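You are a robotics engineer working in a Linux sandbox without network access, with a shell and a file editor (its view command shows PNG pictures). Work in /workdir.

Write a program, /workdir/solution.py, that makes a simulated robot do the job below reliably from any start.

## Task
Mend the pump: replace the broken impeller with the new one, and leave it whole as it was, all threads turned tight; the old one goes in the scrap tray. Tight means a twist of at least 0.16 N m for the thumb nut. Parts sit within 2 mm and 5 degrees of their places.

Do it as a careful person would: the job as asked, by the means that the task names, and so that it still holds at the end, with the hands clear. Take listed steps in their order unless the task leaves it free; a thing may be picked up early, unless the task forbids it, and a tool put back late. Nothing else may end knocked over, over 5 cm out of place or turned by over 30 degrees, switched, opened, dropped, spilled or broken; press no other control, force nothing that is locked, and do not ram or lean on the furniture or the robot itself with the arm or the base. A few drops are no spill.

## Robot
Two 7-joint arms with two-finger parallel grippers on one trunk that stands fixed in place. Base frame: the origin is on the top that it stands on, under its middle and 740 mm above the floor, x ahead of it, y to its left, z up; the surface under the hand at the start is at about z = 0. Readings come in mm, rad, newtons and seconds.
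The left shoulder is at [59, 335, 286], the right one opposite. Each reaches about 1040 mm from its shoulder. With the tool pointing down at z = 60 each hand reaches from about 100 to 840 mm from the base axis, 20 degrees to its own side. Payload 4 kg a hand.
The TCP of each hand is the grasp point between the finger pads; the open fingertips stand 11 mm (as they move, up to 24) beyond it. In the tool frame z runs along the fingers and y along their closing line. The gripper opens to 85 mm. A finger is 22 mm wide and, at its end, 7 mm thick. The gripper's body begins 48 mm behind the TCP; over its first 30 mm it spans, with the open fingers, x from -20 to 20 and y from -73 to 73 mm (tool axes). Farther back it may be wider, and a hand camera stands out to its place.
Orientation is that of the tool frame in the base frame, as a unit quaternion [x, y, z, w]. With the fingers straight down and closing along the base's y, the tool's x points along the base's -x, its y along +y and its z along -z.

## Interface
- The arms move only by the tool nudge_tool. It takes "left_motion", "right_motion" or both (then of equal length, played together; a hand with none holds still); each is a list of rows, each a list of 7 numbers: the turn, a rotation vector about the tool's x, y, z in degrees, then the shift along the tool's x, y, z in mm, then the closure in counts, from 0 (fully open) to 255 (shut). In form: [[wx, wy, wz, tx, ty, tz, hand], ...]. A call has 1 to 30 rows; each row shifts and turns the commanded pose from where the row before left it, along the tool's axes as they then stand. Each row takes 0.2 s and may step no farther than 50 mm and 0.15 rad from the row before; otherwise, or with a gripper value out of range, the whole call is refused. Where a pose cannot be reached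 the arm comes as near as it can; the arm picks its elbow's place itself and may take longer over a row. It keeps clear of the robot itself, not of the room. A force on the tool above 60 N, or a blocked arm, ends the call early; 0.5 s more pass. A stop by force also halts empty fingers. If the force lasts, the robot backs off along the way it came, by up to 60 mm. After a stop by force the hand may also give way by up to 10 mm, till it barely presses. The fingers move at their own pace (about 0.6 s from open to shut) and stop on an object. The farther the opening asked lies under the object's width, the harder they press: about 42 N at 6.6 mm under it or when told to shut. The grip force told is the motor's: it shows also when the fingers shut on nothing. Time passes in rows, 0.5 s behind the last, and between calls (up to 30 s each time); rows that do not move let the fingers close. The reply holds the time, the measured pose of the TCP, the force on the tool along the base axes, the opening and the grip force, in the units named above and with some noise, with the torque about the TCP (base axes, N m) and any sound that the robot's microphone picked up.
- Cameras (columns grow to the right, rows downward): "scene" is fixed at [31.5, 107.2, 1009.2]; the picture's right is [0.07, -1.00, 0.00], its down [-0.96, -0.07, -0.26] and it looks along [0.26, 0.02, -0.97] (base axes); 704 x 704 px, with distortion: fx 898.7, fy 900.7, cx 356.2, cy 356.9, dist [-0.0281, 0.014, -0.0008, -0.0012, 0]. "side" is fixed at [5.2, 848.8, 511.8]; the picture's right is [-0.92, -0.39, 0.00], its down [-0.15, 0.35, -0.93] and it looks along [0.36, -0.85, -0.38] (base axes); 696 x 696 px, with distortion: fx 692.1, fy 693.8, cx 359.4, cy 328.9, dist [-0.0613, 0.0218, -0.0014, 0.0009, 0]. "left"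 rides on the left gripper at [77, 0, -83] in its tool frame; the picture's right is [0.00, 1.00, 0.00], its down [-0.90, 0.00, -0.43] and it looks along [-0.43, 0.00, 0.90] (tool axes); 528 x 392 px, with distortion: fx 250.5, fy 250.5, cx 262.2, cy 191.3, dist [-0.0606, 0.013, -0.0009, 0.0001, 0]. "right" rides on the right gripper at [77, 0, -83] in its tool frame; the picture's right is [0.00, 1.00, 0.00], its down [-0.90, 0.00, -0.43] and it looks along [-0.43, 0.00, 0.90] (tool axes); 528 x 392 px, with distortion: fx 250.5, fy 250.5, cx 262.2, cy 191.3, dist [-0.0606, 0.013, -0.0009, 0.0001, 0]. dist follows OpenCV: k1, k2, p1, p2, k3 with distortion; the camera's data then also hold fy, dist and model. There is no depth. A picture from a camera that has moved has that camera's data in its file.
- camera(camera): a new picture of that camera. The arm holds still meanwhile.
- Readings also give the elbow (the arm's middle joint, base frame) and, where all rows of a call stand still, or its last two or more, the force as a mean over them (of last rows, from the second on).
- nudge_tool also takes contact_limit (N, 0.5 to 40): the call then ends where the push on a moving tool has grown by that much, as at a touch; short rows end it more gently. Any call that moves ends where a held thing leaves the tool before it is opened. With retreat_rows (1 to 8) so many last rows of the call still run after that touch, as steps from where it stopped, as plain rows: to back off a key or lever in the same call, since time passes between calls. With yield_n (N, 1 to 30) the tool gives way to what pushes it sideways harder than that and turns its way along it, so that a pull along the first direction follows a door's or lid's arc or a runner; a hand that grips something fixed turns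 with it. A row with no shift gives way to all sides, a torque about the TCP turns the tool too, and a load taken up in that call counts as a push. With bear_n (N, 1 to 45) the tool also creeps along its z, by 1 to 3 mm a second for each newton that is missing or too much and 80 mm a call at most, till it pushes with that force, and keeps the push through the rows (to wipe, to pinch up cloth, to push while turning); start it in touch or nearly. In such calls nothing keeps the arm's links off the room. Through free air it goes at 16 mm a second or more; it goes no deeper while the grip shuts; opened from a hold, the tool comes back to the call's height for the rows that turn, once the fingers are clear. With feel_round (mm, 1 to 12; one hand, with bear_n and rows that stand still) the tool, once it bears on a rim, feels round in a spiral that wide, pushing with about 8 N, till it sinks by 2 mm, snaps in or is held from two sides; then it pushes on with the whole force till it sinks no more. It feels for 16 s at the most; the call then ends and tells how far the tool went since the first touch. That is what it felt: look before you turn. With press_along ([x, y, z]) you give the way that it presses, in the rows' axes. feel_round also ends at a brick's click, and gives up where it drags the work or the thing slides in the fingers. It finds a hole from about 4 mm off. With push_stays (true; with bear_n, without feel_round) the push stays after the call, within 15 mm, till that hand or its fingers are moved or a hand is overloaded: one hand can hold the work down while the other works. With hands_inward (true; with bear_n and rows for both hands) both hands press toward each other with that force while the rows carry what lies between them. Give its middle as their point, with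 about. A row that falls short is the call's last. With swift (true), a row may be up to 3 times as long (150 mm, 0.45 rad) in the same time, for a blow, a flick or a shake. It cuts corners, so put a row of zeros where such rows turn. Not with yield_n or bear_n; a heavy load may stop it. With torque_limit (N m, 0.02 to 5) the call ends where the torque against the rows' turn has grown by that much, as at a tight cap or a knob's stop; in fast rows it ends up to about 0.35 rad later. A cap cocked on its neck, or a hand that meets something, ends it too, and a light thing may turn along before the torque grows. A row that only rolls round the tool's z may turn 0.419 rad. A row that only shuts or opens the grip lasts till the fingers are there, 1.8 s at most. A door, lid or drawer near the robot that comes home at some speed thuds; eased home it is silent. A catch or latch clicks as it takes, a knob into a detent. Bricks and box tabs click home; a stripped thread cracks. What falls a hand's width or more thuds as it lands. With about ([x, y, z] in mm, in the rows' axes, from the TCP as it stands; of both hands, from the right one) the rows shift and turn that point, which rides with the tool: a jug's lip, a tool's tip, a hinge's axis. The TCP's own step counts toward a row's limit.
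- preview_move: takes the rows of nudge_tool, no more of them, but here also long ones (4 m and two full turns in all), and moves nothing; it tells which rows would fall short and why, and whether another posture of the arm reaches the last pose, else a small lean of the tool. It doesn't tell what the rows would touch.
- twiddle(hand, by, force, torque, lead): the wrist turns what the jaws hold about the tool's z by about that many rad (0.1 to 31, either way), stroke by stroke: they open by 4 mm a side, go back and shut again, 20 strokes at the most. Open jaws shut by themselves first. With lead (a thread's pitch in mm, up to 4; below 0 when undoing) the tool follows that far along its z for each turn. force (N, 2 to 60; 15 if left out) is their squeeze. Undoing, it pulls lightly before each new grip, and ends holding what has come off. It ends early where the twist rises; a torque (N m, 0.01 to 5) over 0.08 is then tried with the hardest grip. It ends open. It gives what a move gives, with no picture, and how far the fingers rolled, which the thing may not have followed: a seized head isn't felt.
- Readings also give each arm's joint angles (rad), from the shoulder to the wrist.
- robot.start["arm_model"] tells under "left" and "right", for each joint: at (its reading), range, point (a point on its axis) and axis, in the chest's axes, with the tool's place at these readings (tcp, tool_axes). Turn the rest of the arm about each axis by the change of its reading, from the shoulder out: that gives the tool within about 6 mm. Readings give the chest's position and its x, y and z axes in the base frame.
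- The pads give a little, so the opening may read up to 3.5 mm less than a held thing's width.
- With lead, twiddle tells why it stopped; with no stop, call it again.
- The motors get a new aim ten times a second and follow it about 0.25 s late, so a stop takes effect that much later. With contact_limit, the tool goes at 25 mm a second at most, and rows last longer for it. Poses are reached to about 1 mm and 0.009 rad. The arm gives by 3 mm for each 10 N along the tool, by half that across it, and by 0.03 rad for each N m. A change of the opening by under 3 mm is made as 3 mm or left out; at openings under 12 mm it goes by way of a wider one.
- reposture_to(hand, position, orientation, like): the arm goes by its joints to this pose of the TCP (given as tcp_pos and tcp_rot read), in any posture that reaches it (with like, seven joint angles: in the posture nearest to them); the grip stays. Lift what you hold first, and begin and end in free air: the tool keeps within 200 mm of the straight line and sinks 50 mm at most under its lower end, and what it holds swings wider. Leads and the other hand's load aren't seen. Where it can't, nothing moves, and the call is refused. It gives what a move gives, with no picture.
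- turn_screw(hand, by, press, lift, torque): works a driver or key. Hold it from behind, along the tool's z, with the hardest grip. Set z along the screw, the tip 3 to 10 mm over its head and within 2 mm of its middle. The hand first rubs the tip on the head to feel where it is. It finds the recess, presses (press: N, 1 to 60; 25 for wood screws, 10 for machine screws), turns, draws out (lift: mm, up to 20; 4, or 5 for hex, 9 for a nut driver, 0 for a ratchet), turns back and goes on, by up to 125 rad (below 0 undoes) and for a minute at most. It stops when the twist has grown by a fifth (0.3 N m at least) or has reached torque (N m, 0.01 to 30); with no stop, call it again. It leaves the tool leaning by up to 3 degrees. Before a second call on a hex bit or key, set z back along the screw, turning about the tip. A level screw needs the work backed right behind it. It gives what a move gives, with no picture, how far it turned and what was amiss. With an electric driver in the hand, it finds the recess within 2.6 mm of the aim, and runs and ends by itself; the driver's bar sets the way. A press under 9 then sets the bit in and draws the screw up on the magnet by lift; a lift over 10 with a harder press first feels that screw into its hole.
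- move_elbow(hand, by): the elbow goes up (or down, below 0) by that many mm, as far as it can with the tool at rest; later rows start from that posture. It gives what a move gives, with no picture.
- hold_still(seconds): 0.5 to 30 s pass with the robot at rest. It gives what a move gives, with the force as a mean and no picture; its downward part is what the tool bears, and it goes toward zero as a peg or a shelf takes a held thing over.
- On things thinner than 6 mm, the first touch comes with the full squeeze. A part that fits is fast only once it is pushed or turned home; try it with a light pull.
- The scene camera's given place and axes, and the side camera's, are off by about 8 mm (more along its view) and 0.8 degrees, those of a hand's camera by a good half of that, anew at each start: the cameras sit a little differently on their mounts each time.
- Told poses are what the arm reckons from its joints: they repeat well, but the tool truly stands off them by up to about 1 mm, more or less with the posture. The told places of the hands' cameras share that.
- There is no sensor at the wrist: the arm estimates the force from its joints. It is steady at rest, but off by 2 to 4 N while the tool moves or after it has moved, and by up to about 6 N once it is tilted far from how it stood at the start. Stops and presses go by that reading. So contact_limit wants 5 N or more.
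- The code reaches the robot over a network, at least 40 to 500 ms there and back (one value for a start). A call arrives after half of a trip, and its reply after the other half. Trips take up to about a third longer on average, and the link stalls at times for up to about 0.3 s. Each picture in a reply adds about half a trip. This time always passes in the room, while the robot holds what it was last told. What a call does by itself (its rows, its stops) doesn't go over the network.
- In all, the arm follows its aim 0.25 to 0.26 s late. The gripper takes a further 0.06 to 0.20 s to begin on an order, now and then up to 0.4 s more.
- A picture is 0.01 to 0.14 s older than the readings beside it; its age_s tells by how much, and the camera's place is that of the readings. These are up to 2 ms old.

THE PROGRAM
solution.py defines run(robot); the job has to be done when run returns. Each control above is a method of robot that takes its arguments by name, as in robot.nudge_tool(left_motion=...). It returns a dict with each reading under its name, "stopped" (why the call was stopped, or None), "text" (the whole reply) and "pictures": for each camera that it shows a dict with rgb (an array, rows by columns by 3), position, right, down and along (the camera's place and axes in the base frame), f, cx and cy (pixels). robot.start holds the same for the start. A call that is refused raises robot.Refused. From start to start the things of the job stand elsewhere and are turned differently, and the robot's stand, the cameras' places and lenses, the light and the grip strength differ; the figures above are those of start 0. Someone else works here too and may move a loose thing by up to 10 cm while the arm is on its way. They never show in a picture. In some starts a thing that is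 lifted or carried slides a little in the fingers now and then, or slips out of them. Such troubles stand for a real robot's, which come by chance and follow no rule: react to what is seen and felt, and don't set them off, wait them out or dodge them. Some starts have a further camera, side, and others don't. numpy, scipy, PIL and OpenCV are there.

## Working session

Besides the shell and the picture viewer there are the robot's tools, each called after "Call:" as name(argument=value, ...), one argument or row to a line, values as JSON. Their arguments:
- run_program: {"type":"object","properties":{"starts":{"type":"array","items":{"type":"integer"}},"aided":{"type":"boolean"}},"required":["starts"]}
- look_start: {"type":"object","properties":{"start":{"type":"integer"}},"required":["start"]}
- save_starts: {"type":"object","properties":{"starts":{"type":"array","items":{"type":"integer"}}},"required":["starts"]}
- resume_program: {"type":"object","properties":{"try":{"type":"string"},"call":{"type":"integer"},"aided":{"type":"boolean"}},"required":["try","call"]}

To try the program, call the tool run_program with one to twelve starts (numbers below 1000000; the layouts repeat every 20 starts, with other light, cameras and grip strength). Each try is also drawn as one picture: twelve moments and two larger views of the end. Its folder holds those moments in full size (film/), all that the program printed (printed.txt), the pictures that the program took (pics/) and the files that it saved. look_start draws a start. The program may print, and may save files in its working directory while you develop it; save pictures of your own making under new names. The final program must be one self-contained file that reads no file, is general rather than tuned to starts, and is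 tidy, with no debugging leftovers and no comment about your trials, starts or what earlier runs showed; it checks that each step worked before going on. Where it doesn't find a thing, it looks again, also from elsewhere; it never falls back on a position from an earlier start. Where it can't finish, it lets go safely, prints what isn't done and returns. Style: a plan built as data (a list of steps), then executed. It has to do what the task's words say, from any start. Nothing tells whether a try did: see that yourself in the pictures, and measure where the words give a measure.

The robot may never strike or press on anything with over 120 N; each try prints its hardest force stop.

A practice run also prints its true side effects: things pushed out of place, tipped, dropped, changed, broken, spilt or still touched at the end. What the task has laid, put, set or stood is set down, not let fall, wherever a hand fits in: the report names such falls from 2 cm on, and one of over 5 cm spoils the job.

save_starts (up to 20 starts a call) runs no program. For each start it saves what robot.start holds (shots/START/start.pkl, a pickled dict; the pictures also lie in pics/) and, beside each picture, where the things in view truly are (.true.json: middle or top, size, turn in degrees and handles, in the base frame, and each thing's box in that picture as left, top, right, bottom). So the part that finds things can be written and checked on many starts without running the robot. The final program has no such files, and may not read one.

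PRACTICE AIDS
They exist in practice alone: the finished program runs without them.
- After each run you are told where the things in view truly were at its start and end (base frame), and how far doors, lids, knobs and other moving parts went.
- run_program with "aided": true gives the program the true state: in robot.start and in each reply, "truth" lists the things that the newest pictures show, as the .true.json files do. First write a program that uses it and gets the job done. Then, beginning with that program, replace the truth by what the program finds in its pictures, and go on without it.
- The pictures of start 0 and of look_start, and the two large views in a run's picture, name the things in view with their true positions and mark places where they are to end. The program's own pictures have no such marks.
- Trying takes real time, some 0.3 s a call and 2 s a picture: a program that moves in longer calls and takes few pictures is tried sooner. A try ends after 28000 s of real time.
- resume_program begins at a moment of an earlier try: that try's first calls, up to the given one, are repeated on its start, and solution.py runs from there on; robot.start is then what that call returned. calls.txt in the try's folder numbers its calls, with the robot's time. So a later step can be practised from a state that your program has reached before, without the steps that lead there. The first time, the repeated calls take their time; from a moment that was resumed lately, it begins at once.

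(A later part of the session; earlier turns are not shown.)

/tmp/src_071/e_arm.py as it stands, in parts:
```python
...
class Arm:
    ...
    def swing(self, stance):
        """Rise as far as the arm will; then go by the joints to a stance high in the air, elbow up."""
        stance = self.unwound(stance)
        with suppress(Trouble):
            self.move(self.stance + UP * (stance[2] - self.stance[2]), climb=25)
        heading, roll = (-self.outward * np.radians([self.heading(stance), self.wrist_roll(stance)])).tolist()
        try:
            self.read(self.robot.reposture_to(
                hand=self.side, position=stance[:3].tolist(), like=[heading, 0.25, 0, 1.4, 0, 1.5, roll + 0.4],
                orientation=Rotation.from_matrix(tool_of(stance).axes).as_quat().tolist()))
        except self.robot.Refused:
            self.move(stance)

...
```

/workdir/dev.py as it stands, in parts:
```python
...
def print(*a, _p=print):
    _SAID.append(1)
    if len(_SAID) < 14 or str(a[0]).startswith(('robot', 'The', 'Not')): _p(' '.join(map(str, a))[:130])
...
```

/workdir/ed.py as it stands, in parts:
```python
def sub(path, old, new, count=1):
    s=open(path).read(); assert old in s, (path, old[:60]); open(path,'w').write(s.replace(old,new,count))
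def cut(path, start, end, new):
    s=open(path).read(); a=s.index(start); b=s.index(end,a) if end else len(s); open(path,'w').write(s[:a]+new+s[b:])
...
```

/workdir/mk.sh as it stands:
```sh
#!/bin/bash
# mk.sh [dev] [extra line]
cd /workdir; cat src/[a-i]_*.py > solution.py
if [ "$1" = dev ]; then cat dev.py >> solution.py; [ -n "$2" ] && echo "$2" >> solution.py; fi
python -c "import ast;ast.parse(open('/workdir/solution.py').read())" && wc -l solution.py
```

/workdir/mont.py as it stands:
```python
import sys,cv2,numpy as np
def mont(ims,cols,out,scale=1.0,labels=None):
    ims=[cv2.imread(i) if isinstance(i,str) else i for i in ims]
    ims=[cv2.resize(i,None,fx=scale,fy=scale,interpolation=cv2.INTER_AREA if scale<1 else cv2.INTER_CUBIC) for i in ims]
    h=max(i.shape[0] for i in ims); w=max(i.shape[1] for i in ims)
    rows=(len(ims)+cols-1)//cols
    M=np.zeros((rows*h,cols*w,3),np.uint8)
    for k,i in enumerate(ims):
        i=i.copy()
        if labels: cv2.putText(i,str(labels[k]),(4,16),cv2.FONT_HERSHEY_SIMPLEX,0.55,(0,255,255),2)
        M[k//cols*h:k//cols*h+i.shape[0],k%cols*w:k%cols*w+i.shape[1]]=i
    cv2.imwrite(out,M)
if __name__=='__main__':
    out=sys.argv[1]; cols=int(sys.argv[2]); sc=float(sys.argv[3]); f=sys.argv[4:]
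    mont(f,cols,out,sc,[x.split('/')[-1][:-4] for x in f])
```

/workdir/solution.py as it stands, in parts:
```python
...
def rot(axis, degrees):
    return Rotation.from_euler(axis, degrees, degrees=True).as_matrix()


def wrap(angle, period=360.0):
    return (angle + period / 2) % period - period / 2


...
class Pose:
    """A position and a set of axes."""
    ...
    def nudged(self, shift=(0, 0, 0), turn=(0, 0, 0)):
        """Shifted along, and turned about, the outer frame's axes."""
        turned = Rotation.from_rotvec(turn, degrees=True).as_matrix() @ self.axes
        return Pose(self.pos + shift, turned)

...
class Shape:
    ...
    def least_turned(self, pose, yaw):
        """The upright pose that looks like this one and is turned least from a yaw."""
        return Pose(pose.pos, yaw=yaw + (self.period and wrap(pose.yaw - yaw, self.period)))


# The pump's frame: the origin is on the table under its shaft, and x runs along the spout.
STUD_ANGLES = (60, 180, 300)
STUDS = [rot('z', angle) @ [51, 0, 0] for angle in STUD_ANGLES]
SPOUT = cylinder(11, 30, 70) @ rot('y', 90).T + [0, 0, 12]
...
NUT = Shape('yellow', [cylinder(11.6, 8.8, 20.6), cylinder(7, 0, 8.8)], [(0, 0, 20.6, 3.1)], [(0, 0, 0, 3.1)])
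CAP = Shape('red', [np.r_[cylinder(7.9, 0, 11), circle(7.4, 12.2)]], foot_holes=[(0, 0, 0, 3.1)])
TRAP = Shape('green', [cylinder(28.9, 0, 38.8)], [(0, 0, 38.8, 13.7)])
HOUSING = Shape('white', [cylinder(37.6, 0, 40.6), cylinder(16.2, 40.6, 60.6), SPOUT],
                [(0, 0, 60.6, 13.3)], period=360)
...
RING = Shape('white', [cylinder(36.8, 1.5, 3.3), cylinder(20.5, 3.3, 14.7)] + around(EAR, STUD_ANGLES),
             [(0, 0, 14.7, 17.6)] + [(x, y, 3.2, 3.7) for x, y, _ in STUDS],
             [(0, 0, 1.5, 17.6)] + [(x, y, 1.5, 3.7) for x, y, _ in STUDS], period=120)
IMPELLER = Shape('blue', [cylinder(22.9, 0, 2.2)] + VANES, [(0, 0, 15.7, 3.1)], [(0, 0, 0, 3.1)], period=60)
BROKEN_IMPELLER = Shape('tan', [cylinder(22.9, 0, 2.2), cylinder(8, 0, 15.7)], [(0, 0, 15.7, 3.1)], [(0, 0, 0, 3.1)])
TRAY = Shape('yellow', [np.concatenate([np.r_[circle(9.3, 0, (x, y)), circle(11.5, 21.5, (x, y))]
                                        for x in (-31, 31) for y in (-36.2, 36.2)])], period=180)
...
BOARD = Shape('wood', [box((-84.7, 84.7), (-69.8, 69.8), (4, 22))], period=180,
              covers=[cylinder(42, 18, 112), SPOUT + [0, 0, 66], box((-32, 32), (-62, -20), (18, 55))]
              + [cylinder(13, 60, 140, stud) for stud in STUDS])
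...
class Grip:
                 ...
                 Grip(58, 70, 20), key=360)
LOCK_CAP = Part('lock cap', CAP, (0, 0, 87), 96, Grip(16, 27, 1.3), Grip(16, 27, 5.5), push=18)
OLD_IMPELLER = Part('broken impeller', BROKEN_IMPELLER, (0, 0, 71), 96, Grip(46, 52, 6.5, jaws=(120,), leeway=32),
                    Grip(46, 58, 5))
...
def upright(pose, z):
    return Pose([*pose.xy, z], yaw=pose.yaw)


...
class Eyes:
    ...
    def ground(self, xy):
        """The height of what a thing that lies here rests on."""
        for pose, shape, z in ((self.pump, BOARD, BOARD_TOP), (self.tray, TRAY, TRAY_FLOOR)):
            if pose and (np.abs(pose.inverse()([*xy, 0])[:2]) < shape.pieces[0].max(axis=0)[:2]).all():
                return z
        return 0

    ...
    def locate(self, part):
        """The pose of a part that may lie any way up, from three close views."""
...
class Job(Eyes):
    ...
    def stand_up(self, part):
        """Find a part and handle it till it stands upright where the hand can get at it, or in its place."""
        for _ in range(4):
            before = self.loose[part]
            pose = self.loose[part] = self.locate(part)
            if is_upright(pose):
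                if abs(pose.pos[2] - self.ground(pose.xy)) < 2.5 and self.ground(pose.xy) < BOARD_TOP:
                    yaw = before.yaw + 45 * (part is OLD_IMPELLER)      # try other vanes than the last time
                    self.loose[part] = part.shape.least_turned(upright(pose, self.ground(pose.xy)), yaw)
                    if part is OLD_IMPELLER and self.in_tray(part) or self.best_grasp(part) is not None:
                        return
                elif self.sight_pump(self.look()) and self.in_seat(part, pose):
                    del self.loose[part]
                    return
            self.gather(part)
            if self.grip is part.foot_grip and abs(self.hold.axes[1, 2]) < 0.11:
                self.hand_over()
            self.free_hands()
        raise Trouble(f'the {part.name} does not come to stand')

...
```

```bash
cd /workdir && p=runs/072_start298/pics && python mont.py v/a.png 4 0.62 $p/277_right.png $p/283_right.png $p/286_right.png $p/293_right.png $p/295_right.png $p/303_right.png $p/305_right.png $p/307_right.png $p/310_right.png $p/313_right.png $p/315_right.png $p/326_right.png $p/340_right.png $p/342_right.png $p/344_right.png $p/350_right.png
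```

```text
(no output)
```

View /workdir/v/a.png

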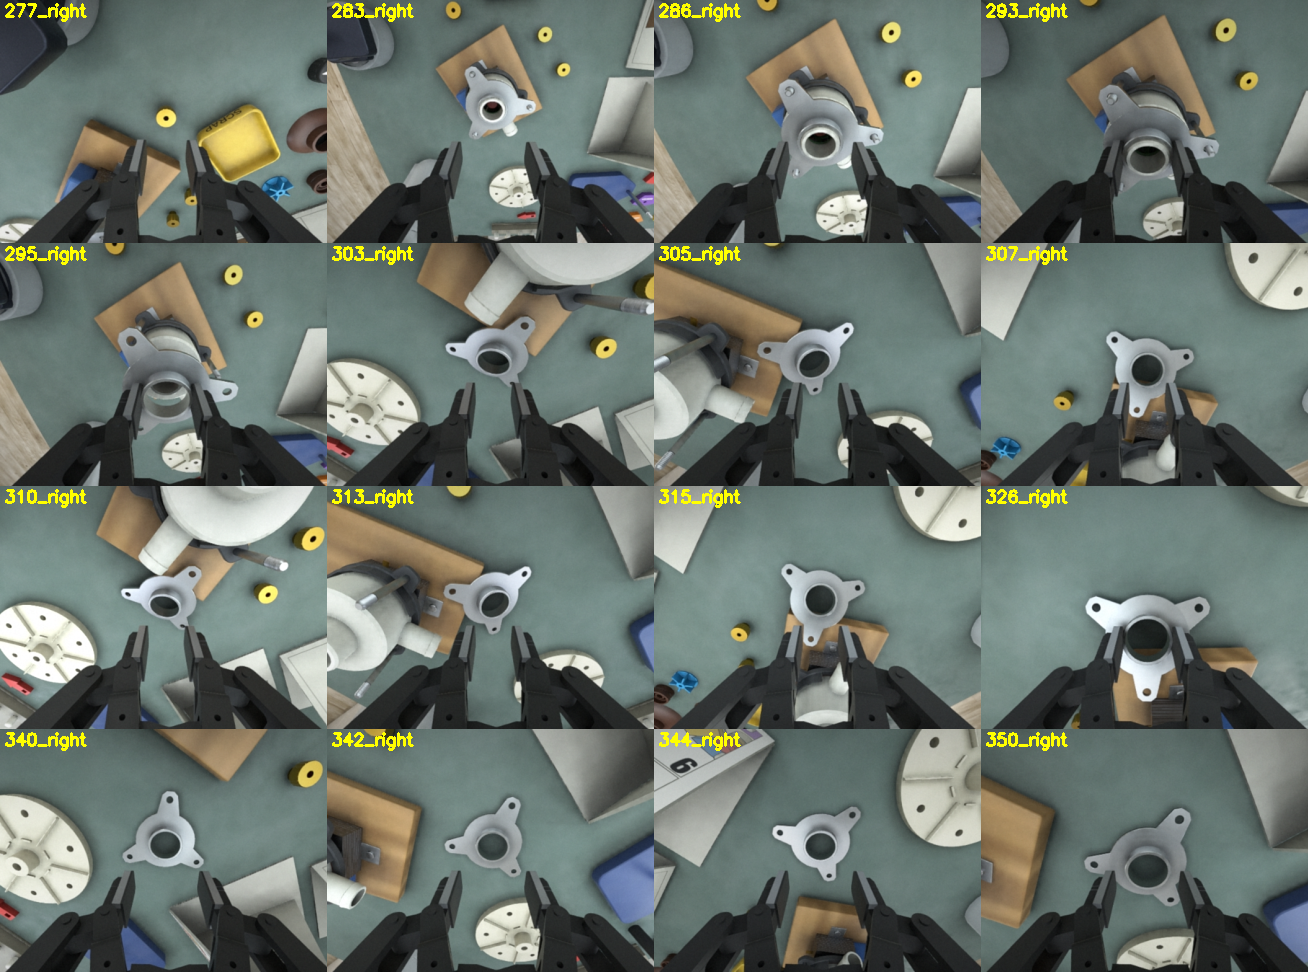

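```bash
cd /workdir && cat src/e_arm.py; for r in 071_start295 071_start285 072_start296 072_start304 072_start305; do echo == $r; grep -n -E "reposture" runs/$r/calls.txt | awk '{printf "%s ", $0}' | sed -E 's/[0-9]+://g; s/reposture_to/|/g'; echo; ls runs/$r/pics | grep right.png | cut -c1-4 | tr -d '_' | tr '\n' ' '; echo; done
```

```text
# ---------------------------------------------------------------- the arm
# A stance is the TCP's x, y and z, the tool's yaw, and its lean about the fingers' closing line.

UP = np.array([0, 0, 1, 0, 0])
SHUT = 255
PITCH = 1.0


def attitude(yaw, lean):
    """The tool's axes. At yaw 0 the fingers close along y, and the camera is on the robot's side."""
    turn = Rotation.from_euler('ZY', np.stack([yaw, -lean], axis=-1), degrees=True)
    return turn.as_matrix() @ np.diag([-1.0, 1.0, -1.0])


def stance_of(tool):
    yaw = np.degrees(np.arctan2(-tool.axes[0, 1], tool.axes[1, 1]))
    ahead, _, up = tool.axes[:, 2] @ rot('z', yaw)
    return np.r_[tool.pos, yaw, np.degrees(np.arctan2(ahead, -up))]


def tool_of(stance):
    return Pose(stance[:3], attitude(*stance[3:]))


def between(way, climb=15):
    """Stances along a way, one for each row."""
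    stances = []
    for start, end in zip(way, way[1:]):
        change = end - start
        count = max(np.linalg.norm(change[:2]) / 40, abs(change[2]) / climb, np.linalg.norm(change[3:]) / 8)
        stances.extend(np.linspace(start, end, int(count) + 2)[1:])
    return np.array(stances)


class Arm:
    def __init__(self, robot, side):
        self.robot, self.side, self.closure = robot, side, 0
        self.outward = 1 if side == 'left' else -1
        joints = robot.start['arm_model'][side]
        self.shoulder = np.add(robot.start['chest position'], joints['point'][1])
        self.rest = np.r_[self.shoulder[:2] + (210, 105 * self.outward), 410, 120 * self.outward, 0]
        self.read(robot.start)

    def read(self, reply):
        axes = Rotation.from_quat(reply[f'{self.side}_tcp_rot']).as_matrix()
        self.tool = Pose(reply[f'{self.side}_tcp_pos'], axes)
        self.stance = self.unwound(stance_of(self.tool))
        self.width = reply[f'{self.side}_grip_width']
        self.wound_up = abs(reply[f'{self.side}_joint angles'][0]) > 2.2
        self.stopped = reply['stopped'] or ''
        self.gripping = self.closure == SHUT and self.width > 8 and 'left the tool' not in self.stopped

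    def heading(self, stances):
        return np.degrees(np.arctan2(stances[..., 1] - self.shoulder[1], stances[..., 0] - self.shoulder[0]))

    def wrist_roll(self, stances):
        """The hand's yaw against the arm's heading, from the middle of the wrist's range."""
        return stances[..., 3] - self.heading(stances) - 154 * self.outward

    def unwound(self, stances):
        """The same stances, each with its yaw counted within the wrist's range."""
        stances = np.array(stances, float)
        stances[..., 3] -= 360 * np.round(self.wrist_roll(stances) / 360)
        return stances

    def reaches(self, stances):
        wrists = stances[:, :3] - 310 * attitude(stances[:, 3], stances[:, 4])[..., 2]
        stretch = np.linalg.norm(wrists - self.shoulder, axis=1)
        from_other_arm = np.linalg.norm(wrists[:, :2] - self.shoulder[:2] * (1, -1), axis=1)
        return (stretch > 266) & (stretch < 715) & (from_other_arm > 150) & (np.abs(self.wrist_roll(stances)) < 146)

    def play(self, rows, **limits):
        motion = [[float(value) for value in row] for row in rows]
        self.read(self.robot.nudge_tool(**{f'{self.side}_motion': motion}, **limits))
        if self.closure == SHUT and not self.gripping:
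            raise Trouble('the fingers are empty')
        if self.stopped and not limits:
            raise Trouble(self.stopped)

    def move(self, *way, climb=15, **limits):
        stances = between([self.stance, *way], climb)
        for first in range(0, len(stances), 30):
            tool, rows = self.tool, []
            for stance in stances[first:first + 30]:
                step = tool.inverse() * tool_of(stance)
                shift = np.round(step.pos, 1)
                turn = np.round(Rotation.from_matrix(step.axes).as_rotvec(degrees=True), 1)
                rows.append([*turn, *shift, self.closure])
                tool = tool * Pose().nudged(shift, turn)
            self.play(rows, **limits)
            if self.stopped:
                return
            if np.linalg.norm(self.tool.pos - tool.pos) > 12:
                raise Trouble('the arm falls short')

    def settle(self, goal):
        """Go to a stance close by, as exactly as the arm can."""
        for _ in range(4):
            self.move(goal, climb=5)
            error = np.abs(self.stance - goal)
            if np.hypot(*error[:2]) < 0.35 and error[2] < 1 and error[3:].max() < 0.4:
                return
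        if error.max() > 3:
            raise Trouble('the arm falls short')

    def lower(self, goal, push=6, climb=2):
        """Go down until there, or until something is felt twice; tells how far above the goal that is."""
        for _ in range(4):
            before = self.stance[2]
            self.move(goal, climb=climb, contact_limit=push)
            if not self.stopped or before - self.stance[2] < 1:
                break
        return self.stance[2] - goal[2]

    def swing(self, stance):
        """Rise as far as the arm will; then go by the joints to a stance high in the air, elbow up."""
        stance = self.unwound(stance)
        with suppress(Trouble):
            self.move(self.stance + UP * (stance[2] - self.stance[2]), climb=25)
        heading, roll = (-self.outward * np.radians([self.heading(stance), self.wrist_roll(stance)])).tolist()
        try:
            self.read(self.robot.reposture_to(
                hand=self.side, position=stance[:3].tolist(), like=[heading, 0.25, 0, 1.4, 0, 1.5, roll + 0.4],
                orientation=Rotation.from_matrix(tool_of(stance).axes).as_quat().tolist()))
        except self.robot.Refused:
            self.move(stance)

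    def draw_back(self):
        """Draw the open hand back along its fingers, and take it to its rest."""
        self.move(self.stance - 70 * np.r_[self.tool.axes[:, 2], 0, 0])
        try:
            self.move(self.rest, climb=25)
        except Trouble:
            self.swing(self.rest)

    def open(self, opening):
        self.closure = round((85 - opening) * 3)
        self.play([[0] * 6 + [self.closure]])

    def shut(self):
        self.closure = SHUT
        self.play([[0] * 6 + [SHUT]])

    def snatch(self):
        """Shut the fingers while the hand is already on its way up."""
        steps = [(0.5, self.closure)] * 2 + [(0.5, SHUT)] * 5 + [(2, SHUT)] * 2
        self.closure = SHUT
        self.play([[0, 0, 0, 0, 0, -step, closure] for step, closure in steps])

    def roll(self, angle, lead=0.0, press=0.0, **limits):
        """Roll clockwise (below 0: back), going press mm deeper at once and lead mm with each turn."""
        count = int(abs(angle) / 8.3) + 1
        depths = np.round(np.r_[0, press + np.linspace(0, lead * angle / 360, count + 1)[1:]], 1)
        self.play([[0, 0, round(angle / count, 1), 0, 0, step, self.closure] for step in np.diff(depths)], **limits)

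    def twiddle(self, angle, torque):
        """Turn clockwise by this angle at most, and let go. Tells whether the torque was reached."""
        self.read(self.robot.twiddle(hand=self.side, by=float(np.radians(angle)), lead=PITCH, force=25, torque=torque))
        self.closure, self.gripping = round((85 - self.width) * 3), False
        return 'rose to the torque' in self.stopped


== 071_start295
4 11.3 s | 625 1038.0 s | 
000 008 011 013 016 018 021 023 028 032 078 1010 1013 1025 1028 1041 1043 1045 1047 1048 118 126 128 130 135 139 141 145 182 208 210 212 216 221 223 226 261 284 286 288 292 296 298 302 305 313 315 317 321 325 327 331 334 342 344 346 350 354 356 360 363 370 372 374 378 382 384 388 391 399 401 403 407 411 415 418 422 425 427 429 433 437 439 442 449 452 455 462 466 470 473 480 483 485 493 497 501 504 508 511 513 520 524 529 532 539 542 544 549 553 555 560 563 570 573 575 580 582 584 586 593 595 597 599 605 607 609 611 619 621 623 625 629 631 633 635 642 644 646 648 656 658 660 662 669 671 674 684 686 688 690 693 699 702 704 710 714 718 721 728 731 733 740 771 790 792 795 802 805 807 814 844 862 864 867 874 877 879 885 915 945 947 950 962 965 979 982 995 998 
== 071_start285
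4 11.4 s | 86 217.5 s | 462 917.0 s | 
000 008 011 013 016 018 021 023 028 032 080 105 107 115 118 120 121 123 126 140 142 145 149 153 156 159 198 223 225 228 232 236 238 241 279 303 305 307 311 315 317 321 324 332 334 336 340 344 346 350 353 361 363 365 369 373 375 379 382 390 392 394 398 402 404 408 411 419 421 423 426 430 434 437 444 446 448 451 455 459 461 464 468 471 473 477 482 486 489 496 499 501 505 507 517 521 524 531 534 536 542 546 551 554 561 564 566 572 576 578 582 585 590 593 595 602 606 610 613 617 620 622 629 660 679 681 684 691 694 696 703 734 751 753 756 760 764 766 773 803 820 823 826 840 843 855 858 870 873 882 885 898 901 910 912 914 916 917 
== 072_start296
4 11.7 s | 605 1204.0 s | 
000 008 011 013 016 018 021 023 028 032 080 106 108 110 115 119 121 125 162 185 188 190 194 198 201 204 240 262 264 266 270 274 276 280 283 288 290 292 296 300 302 306 310 314 316 318 322 326 328 332 336 343 345 347 351 355 357 362 365 371 373 375 379 383 387 391 397 399 401 403 407 411 413 416 424 427 429 436 440 444 447 452 455 457 464 468 472 475 480 483 486 493 497 501 504 511 514 516 522 526 528 532 535 542 545 547 554 559 563 566 572 575 577 582 613 631 633 636 643 646 648 655 659 664 667 702 719 721 724 730 733 735 741 771 792 794 797 809 812 825 828 840 843 866 869 881 884 893 895 897 899 900 
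== 072_start304
4 13.1 s | 95 261.6 s | 539 1137.3 s | 
000 008 011 013 016 018 021 023 028 032 079 105 107 109 113 126 128 130 133 136 143 147 151 155 158 161 200 225 227 230 234 238 240 243 278 302 304 307 311 315 317 321 324 330 332 335 339 343 345 349 352 356 358 361 365 369 371 375 378 385 387 390 394 398 400 404 407 414 416 419 423 427 431 434 438 440 442 444 449 453 455 458 463 466 468 476 480 485 488 495 498 500 505 509 513 517 524 527 529 536 540 544 547 555 558 560 567 571 573 577 580 588 596 598 600 604 607 615 618 620 627 631 635 638 642 645 647 654 685 706 708 711 718 721 723 729 759 780 782 785 790 793 795 802 833 852 854 857 872 875 884 887 898 901 925 928 940 943 954 956 958 960 961 
== 072_start305
4 19.3 s | 255 634.2 s | 302 694.6 s | 
000 008 011 013 016 018 021 023 028 032 076 101 103 106 110 114 117 120 157 180 182 184 189 193 195 198 236 261 263 265 270 274 276 280 283 289 291 301 303 306 313 315 317 322 326 328 332 335 342 350 352 354 355 357 361 364 369 371 373 377 381 383 387 390 397 400 402 406 410 412 416 419 426 428 431 435 439 443 446 453 455 457 459 464 468 470 473 480 483 485 489 493 498 501 508 511 513 520 524 528 531 535 539 541 548 552 556 559 566 569 571 579 583 585 589 592 596 599 601 605 609 613 617 623 626 628 635 665 683 685 688 695 698 701 705 735 756 758 761 768 772 774 780 810 829 831 834 849 852 864 867 882 885 897 900 912 915 928 930 932 934 935 
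```

```bash
cd /workdir && p=runs/071_start295/pics && python mont.py v/a.png 4 0.62 $p/563_right.png $p/570_right.png $p/573_right.png $p/575_right.png $p/580_right.png $p/582_right.png $p/584_right.png $p/586_right.png $p/593_right.png $p/599_right.png $p/605_right.png $p/669_right.png $p/684_right.png $p/710_right.png $p/718_right.png $p/721_right.png
```

```text
(no output)
```

View /workdir/v/a.png

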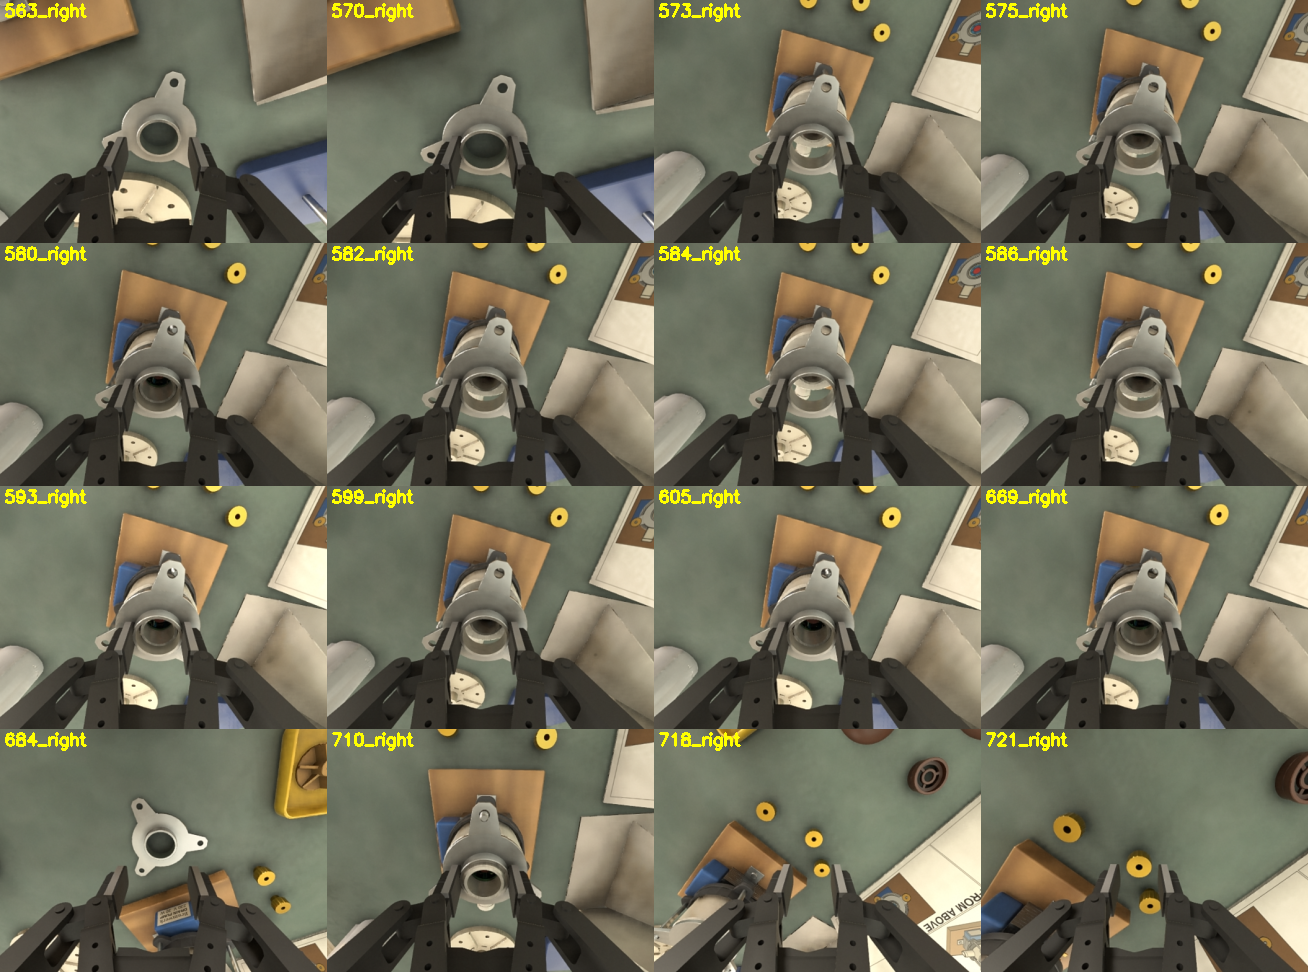

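```bash
cd /workdir && cat ed.py | head -30; grep -n "least_turned" src/*.py; grep -n "def search" -A32 src/d_fit.py; grep -n "def settle_on" -A16 src/d_fit.py; grep -n "def fit_any_way" -A34 src/d_fit.py
```

```text
def sub(path, old, new, count=1):
    s=open(path).read(); assert old in s, (path, old[:60]); open(path,'w').write(s.replace(old,new,count))
def cut(path, start, end, new):
    s=open(path).read(); a=s.index(start); b=s.index(end,a) if end else len(s); open(path,'w').write(s[:a]+new+s[b:])
A,B,C,D,E,F,G,H,I=['src/'+n+'.py' for n in 'a_head b_shapes c_view d_fit e_arm f_room g_job h_hands i_plan'.split()]
src/b_shapes.py:24:    def least_turned(self, pose, yaw):
src/g_job.py:310:        pose = shape.least_turned(self.seek(name, shape, before.xy, [view], taken), before.yaw)
src/h_hands.py:479:                    self.loose[part] = part.shape.least_turned(upright(pose, self.ground(pose.xy)), yaw)
186:def search(shape, view, z, allowed):
187-    """All places in a view where the shape seems to stand at height z, best first."""
188-    middle = shape.middle[2] + z
189-    blob, scale = patches(shape, view, middle)
190-    peaks = np.argwhere((blob == ndimage.maximum_filter(blob, int(scale) + 3)) & (blob > 0.04))
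191-    places = [view.on_level(peak[::-1].astype(float), middle) for peak in
192-              sorted(peaks, key=lambda peak: -blob[tuple(peak)])]
193-    poses = [Pose([*place[:2], z]) for place in places if allowed(place[:2])][:8]
194-    for _ in range(3):      # each match betters the perspective in which the next one is drawn
195-        fits = list(filter(None, (settle_on(shape, pose, view, int(0.6 * scale) + 3) for pose in poses)))
196-        poses = [found.pose for found in fits]
197-    return sorted(fits, key=lambda found: -found.support)
198-
199-
200-def likeliest_place(shape, views, floor, odds):
201-    """Where above these floor points the views agree best on a patch like the shape: (vote, place)."""
202-    maps = [patches(shape, view, 30)[0] for view in views]
203-    best = 0, None
204-    for z in range(8, 130, 6):
205-        places = floor + (0, 0, z)
206-        pixels = [view.project(places) for view in views]
207-        seen = np.array([view.shows(spots) for view, spots in zip(views, pixels)])
208-        votes = np.array([view.at(image, spots) for view, image, spots in zip(views, maps, pixels)]) * seen
209-        vote = odds * votes.sum(axis=0) / (seen.sum(axis=0) + 1) * (seen.sum(axis=0) > 1)
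210-        best = max(best, (vote.max(), places[vote.argmax()]), key=lambda option: option[0])
211-    return best
212-
213-
214-def fit_any_way(shape, place, views, bed):
215-    """The best fit of a shape with its middle near a place, whichever way it lies above the height bed."""
216-    spins = np.arange(0, shape.period or 1, 15)
217-    matches = []
218-    for way in chain(product([0], (0, 180), spins), product(range(0, 360, 30), (45, 90, 135), spins[::3])):
159:def settle_on(shape, pose, view, window):
160-    """The shape, upright at the pose's height, within window pixels of that pose; or None.
161-
162-    It keeps the pose's yaw unless the view speaks for another.
163-    """
164-    turns = wrap(np.arange(0, shape.period, 6), shape.period) if shape.period else [0]
165-    score, match = match_outline(shape, pose, view, window, turns)
166-    if score < 0.3:
167-        return None
168-    if shape is IMPELLER:
169-        match = fit([shape], match, [view], UPRIGHT, (4, 2)).pose
170-        return fit([shape], Pose(match.pos, yaw=vane_yaw(match, view)), [view], UPRIGHT, (2, 2))
171-    if not shape.period:
172-        return fit([shape], match, [view], UPRIGHT)
173-    turned = fit([shape], match, [view], (*UPRIGHT[:5], 20))
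174-    unturned = fit([shape], Pose(turned.pose.pos, pose.axes), [view], (*UPRIGHT[:5], 0.4))
175-    return turned if turned.count > unturned.count + 10 else unturned
214:def fit_any_way(shape, place, views, bed):
215-    """The best fit of a shape with its middle near a place, whichever way it lies above the height bed."""
216-    spins = np.arange(0, shape.period or 1, 15)
217-    matches = []
218-    for way in chain(product([0], (0, 180), spins), product(range(0, 360, 30), (45, 90, 135), spins[::3])):
219-        pose = centred(shape, place, Rotation.from_euler('ZYZ', way, degrees=True).as_matrix())
220-        scores, poses = zip(*(match_outline(shape, pose, view, 15, [0]) for view in views))
221-        matches.append((sum(scores), Pose(np.mean([found.pos for found in poses], axis=0), pose.axes)))
222-    matches.sort(key=lambda match: -match[0])
223-    fits = [fit([shape], pose, views, (10,) * 6, (8, 5, 3, 2)) for _, pose in matches[:38]]
224-    return max(fits, key=lambda found: found.count * found.support ** 2 * (shape.span(found.pose)[0] > bed - 5))
225-
226-
```

```bash
cd /workdir && grep -n "^UPRIGHT" src/*.py && python - <<'E'
from ed import *
cut(B, "    def least_turned", "\n\n# The pump's frame", '''    def least_turned(self, pose, before):
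        """The pose that looks like this one and is turned least from an earlier one."""
        change = pose.axes.T @ before.axes
        turn = np.degrees(np.arctan2(change[1, 0] - change[0, 1], change[0, 0] + change[1, 1]))
        return pose * Pose(yaw=turn - (self.period and wrap(turn, self.period)))
''')
sub(G, "[view], taken), before.yaw)", "[view], taken), before)")
sub(H, '''            before = self.loose[part]
            pose = self.loose[part] = self.locate(part)
''', '''            before = self.loose[part].nudged(turn=(0, 0, 45 * (part is OLD_IMPELLER)))      # to try other vanes
            pose = self.loose[part] = part.shape.least_turned(self.locate(part), before)
''')
sub(H, '''                    yaw = before.yaw + 45 * (part is OLD_IMPELLER)      # try other vanes than the last time
                    self.loose[part] = part.shape.least_turned(upright(pose, self.ground(pose.xy)), yaw)
''', '''                    self.loose[part] = upright(pose, self.ground(pose.xy))
''')
sub(B, "Grip(16, 27, 5.5), push=18)", "Grip(16, 27, 5.5), key=360, push=18)")
E
./mk.sh && diff /tmp/solution_071.py solution.py; awk 'length>120' solution.py | head; python - <<'E'
import numpy as np, importlib.util
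from scipy.spatial.transform import Rotation
def load(p):
    s=importlib.util.spec_from_file_location(p.split('/')[-1][:-3],p); m=importlib.util.module_from_spec(s)
    import sys; sys.modules[s.name]=m; s.loader.exec_module(m); return m
N=load('/workdir/solution.py'); O=load('/tmp/solution_071.py')
rng=np.random.default_rng(0); worst=0
for name in 'NUT CAP TRAP HOUSING RING IMPELLER BROKEN_IMPELLER TRAY BOARD'.split():
    for _ in range(300):
        a,b=rng.uniform(-180,180,2); p=rng.uniform(0,300,3)
        n=getattr(N,name).least_turned(N.Pose(p,yaw=a),N.Pose(yaw=b)); o=getattr(O,name).least_turned(O.Pose(p,yaw=a),b)
        worst=max(worst,np.abs(n.axes-o.axes).max(),np.abs(n.pos-o.pos).max())
print('upright: same as before within',worst)
bad=0
for _ in range(2000):
    before=N.Pose(yaw=rng.uniform(-180,180))
    t=rng.uniform(0,2*np.pi); true=before.nudged(turn=(0,0,rng.uniform(-55,55))).nudged(turn=rng.uniform(0,120)*np.array([np.cos(t),np.sin(t),0]))
    seen=true*N.Pose(yaw=120*rng.integers(3))
    bad+=np.abs(N.RING.least_turned(seen,before).axes-true.axes).max()>1e-6
print('tilted ring, wrong ear:',bad,'of 2000')
flip=N.Pose(axes=N.rot('x',180)); print(np.round(N.RING.least_turned(flip,N.Pose()).axes[:,2],3), np.round(N.NUT.least_turned(flip,N.Pose()).axes[:,2],3))
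E
```

```text
src/d_fit.py:156:UPRIGHT = (30, 30, 0, 0, 0, 0)
1722 solution.py
109,111c109,113
<     def least_turned(self, pose, yaw):
<         """The upright pose that looks like this one and is turned least from a yaw."""
<         return Pose(pose.pos, yaw=yaw + (self.period and wrap(pose.yaw - yaw, self.period)))
---
>     def least_turned(self, pose, before):
>         """The pose that looks like this one and is turned least from an earlier one."""
>         change = pose.axes.T @ before.axes
>         turn = np.degrees(np.arctan2(change[1, 0] - change[0, 1], change[0, 0] + change[1, 1]))
>         return pose * Pose(yaw=turn - (self.period and wrap(turn, self.period)))
1060c1062
<         pose = shape.least_turned(self.seek(name, shape, before.xy, [view], taken), before.yaw)
---
>         pose = shape.least_turned(self.seek(name, shape, before.xy, [view], taken), before)
1592,1593c1594,1595
<             before = self.loose[part]
<             pose = self.loose[part] = self.locate(part)
---
>             before = self.loose[part].nudged(turn=(0, 0, 45 * (part is OLD_IMPELLER)))      # to try other vanes
>             pose = self.loose[part] = part.shape.least_turned(self.locate(part), before)
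1596,1597c1598
<                     yaw = before.yaw + 45 * (part is OLD_IMPELLER)      # try other vanes than the last time
<                     self.loose[part] = part.shape.least_turned(upright(pose, self.ground(pose.xy)), yaw)
---
>                     self.loose[part] = upright(pose, self.ground(pose.xy))
upright: same as before within 1.1102230246251565e-15
tilted ring, wrong ear: 0 of 2000
[ 0. -0. -1.] [ 0. -0. -1.]Traceback (most recent call last):
  File "<stdin>", line 18, in <module>
  File "/workdir/ed.py", line 2, in sub
    s=open(path).read(); assert old in s, (path, old[:60]); open(path,'w').write(s.replace(old,new,count))
                                ^^^^^^^^
AssertionError: ('src/b_shapes.py', 'Grip(16, 27, 5.5), push=18)')
```

```bash
cd /workdir && grep -n "push=18" src/*.py && python - <<'E'
from ed import *
sub(G, "Grip(16, 27, 5.5), push=18)", "Grip(16, 27, 5.5), key=360, push=18)")
E
./mk.sh && diff /tmp/solution_071.py solution.py; awk 'length>120' solution.py | head; python -m py_compile solution.py && python -m pyflakes solution.py; sed -n 104,118p solution.py; grep -n "^def fit" -A48 src/d_fit.py | sed -n 1,60p
```

```text
src/g_job.py:38:LOCK_CAP = Part('lock cap', CAP, (0, 0, 87), 96, Grip(16, 27, 1.3), Grip(16, 27, 5.5), push=18)
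1722 solution.py
109,111c109,113
<     def least_turned(self, pose, yaw):
<         """The upright pose that looks like this one and is turned least from a yaw."""
<         return Pose(pose.pos, yaw=yaw + (self.period and wrap(pose.yaw - yaw, self.period)))
---
>     def least_turned(self, pose, before):
>         """The pose that looks like this one and is turned least from an earlier one."""
>         change = pose.axes.T @ before.axes
>         turn = np.degrees(np.arctan2(change[1, 0] - change[0, 1], change[0, 0] + change[1, 1]))
>         return pose * Pose(yaw=turn - (self.period and wrap(turn, self.period)))
788c790
< LOCK_CAP = Part('lock cap', CAP, (0, 0, 87), 96, Grip(16, 27, 1.3), Grip(16, 27, 5.5), push=18)
---
> LOCK_CAP = Part('lock cap', CAP, (0, 0, 87), 96, Grip(16, 27, 1.3), Grip(16, 27, 5.5), key=360, push=18)
1060c1062
<         pose = shape.least_turned(self.seek(name, shape, before.xy, [view], taken), before.yaw)
---
>         pose = shape.least_turned(self.seek(name, shape, before.xy, [view], taken), before)
1592,1593c1594,1595
<             before = self.loose[part]
<             pose = self.loose[part] = self.locate(part)
---
>             before = self.loose[part].nudged(turn=(0, 0, 45 * (part is OLD_IMPELLER)))      # to try other vanes
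>             pose = self.loose[part] = part.shape.least_turned(self.locate(part), before)
1596,1597c1598
<                     yaw = before.yaw + 45 * (part is OLD_IMPELLER)      # try other vanes than the last time
<                     self.loose[part] = part.shape.least_turned(upright(pose, self.ground(pose.xy)), yaw)
---
>                     self.loose[part] = upright(pose, self.ground(pose.xy))
    def span(self, pose):
        """The heights of its lowest and its highest corner at this pose."""
        heights = np.concatenate(self.solids(pose))[:, 2]
        return heights.min(), heights.max()

    def least_turned(self, pose, before):
        """The pose that looks like this one and is turned least from an earlier one."""
        change = pose.axes.T @ before.axes
        turn = np.degrees(np.arctan2(change[1, 0] - change[0, 1], change[0, 0] + change[1, 1]))
        return pose * Pose(yaw=turn - (self.period and wrap(turn, self.period)))


# The pump's frame: the origin is on the table under its shaft, and x runs along the spout.
STUD_ANGLES = (60, 180, 300)
STUDS = [rot('z', angle) @ [51, 0, 0] for angle in STUD_ANGLES]
71:def fit(shapes, pose, views, give, reaches=(5, 3, 2, 2), lens_give=(0,) * 7):
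72-    """Fit shapes that share one pose to the views.
73-
74-    give tells how far each of x, y, z and the turns about them may stray (0 holds it).
75-    With lens_give, the views' lens is adjusted as well.
76-    """
77-    lens = views[0].lens
78-    give = np.r_[give, 0.3, 0.5, lens_give]
79-    free = give > 0
80-    values = np.r_[np.zeros(8), lens.errors]
81-
82-    def apply(chosen):
83-        values[free] = chosen
84-        if free[8:].any():
85-            lens.adjust(values[8:])
86-        return pose.nudged(values[:3], values[3:6])
87-
88-    def misses(chosen, matches):
89-        moved, result = apply(chosen), []
90-        for view, (points, normals, edges, on_hole, found) in matches:
91-            across = ((view.project(moved(points[found])) - edges[found]) * normals[found]).sum(axis=1)
92-            result.append(across + np.where(on_hole[found], values[7], values[6]))
93-        return np.concatenate(result)
94-
95-    best = values[free]
96-    for reach in reaches:
97-        matches = [(view, find_edges(shape, apply(best), view, reach)) for view in views for shape in shapes]
98-        total = sum(len(match[0]) for _, match in matches)
99-        if total < 8:
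100-            return Fit(apply(best), 0.0, 0)
101-        for _ in range(4):
102-            miss = misses(best, matches)
103-            slopes = np.stack([misses(best + step, matches) - miss for step in 0.01 * np.eye(len(best))], 1) / 0.01
104-            weight = 1 / (1 + (miss / (0.25 * reach)) ** 2)
105-            prior = 1 / give[free] ** 2
106-            best = best - np.linalg.solve((slopes.T * weight) @ slopes + np.diag(prior),
107-                                          (slopes.T * weight) @ miss + prior * best)
108-    count = int((np.abs(misses(best, matches)) < 1.0).sum())
109-    return Fit(apply(best), count / total, count)
110-
111-
112-def centred(shape, place, axes):
113-    """The pose in which a shape with these axes has its middle at a place."""
114-    return Pose(place - axes @ shape.middle, axes)
115-
116-
117-def match_outline(shape, pose, view, window, turns):
118-    """Slide the shape's silhouette over the picture, at each of the turns: (score, best pose)."""
119-    votes = np.where(view.hidden, 0, 2 * view.share(shape.colour) - 1).astype(np.float32)
--
214:def fit_any_way(shape, place, views, bed):
215-    """The best fit of a shape with its middle near a place, whichever way it lies above the height bed."""
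216-    spins = np.arange(0, shape.period or 1, 15)
217-    matches = []
218-    for way in chain(product([0], (0, 180), spins), product(range(0, 360, 30), (45, 90, 135), spins[::3])):
219-        pose = centred(shape, place, Rotation.from_euler('ZYZ', way, degrees=True).as_matrix())
220-        scores, poses = zip(*(match_outline(shape, pose, view, 15, [0]) for view in views))
221-        matches.append((sum(scores), Pose(np.mean([found.pos for found in poses], axis=0), pose.axes)))
222-    matches.sort(key=lambda match: -match[0])
223-    fits = [fit([shape], pose, views, (10,) * 6, (8, 5, 3, 2)) for _, pose in matches[:38]]
python3.13: No module named pyflakes
```

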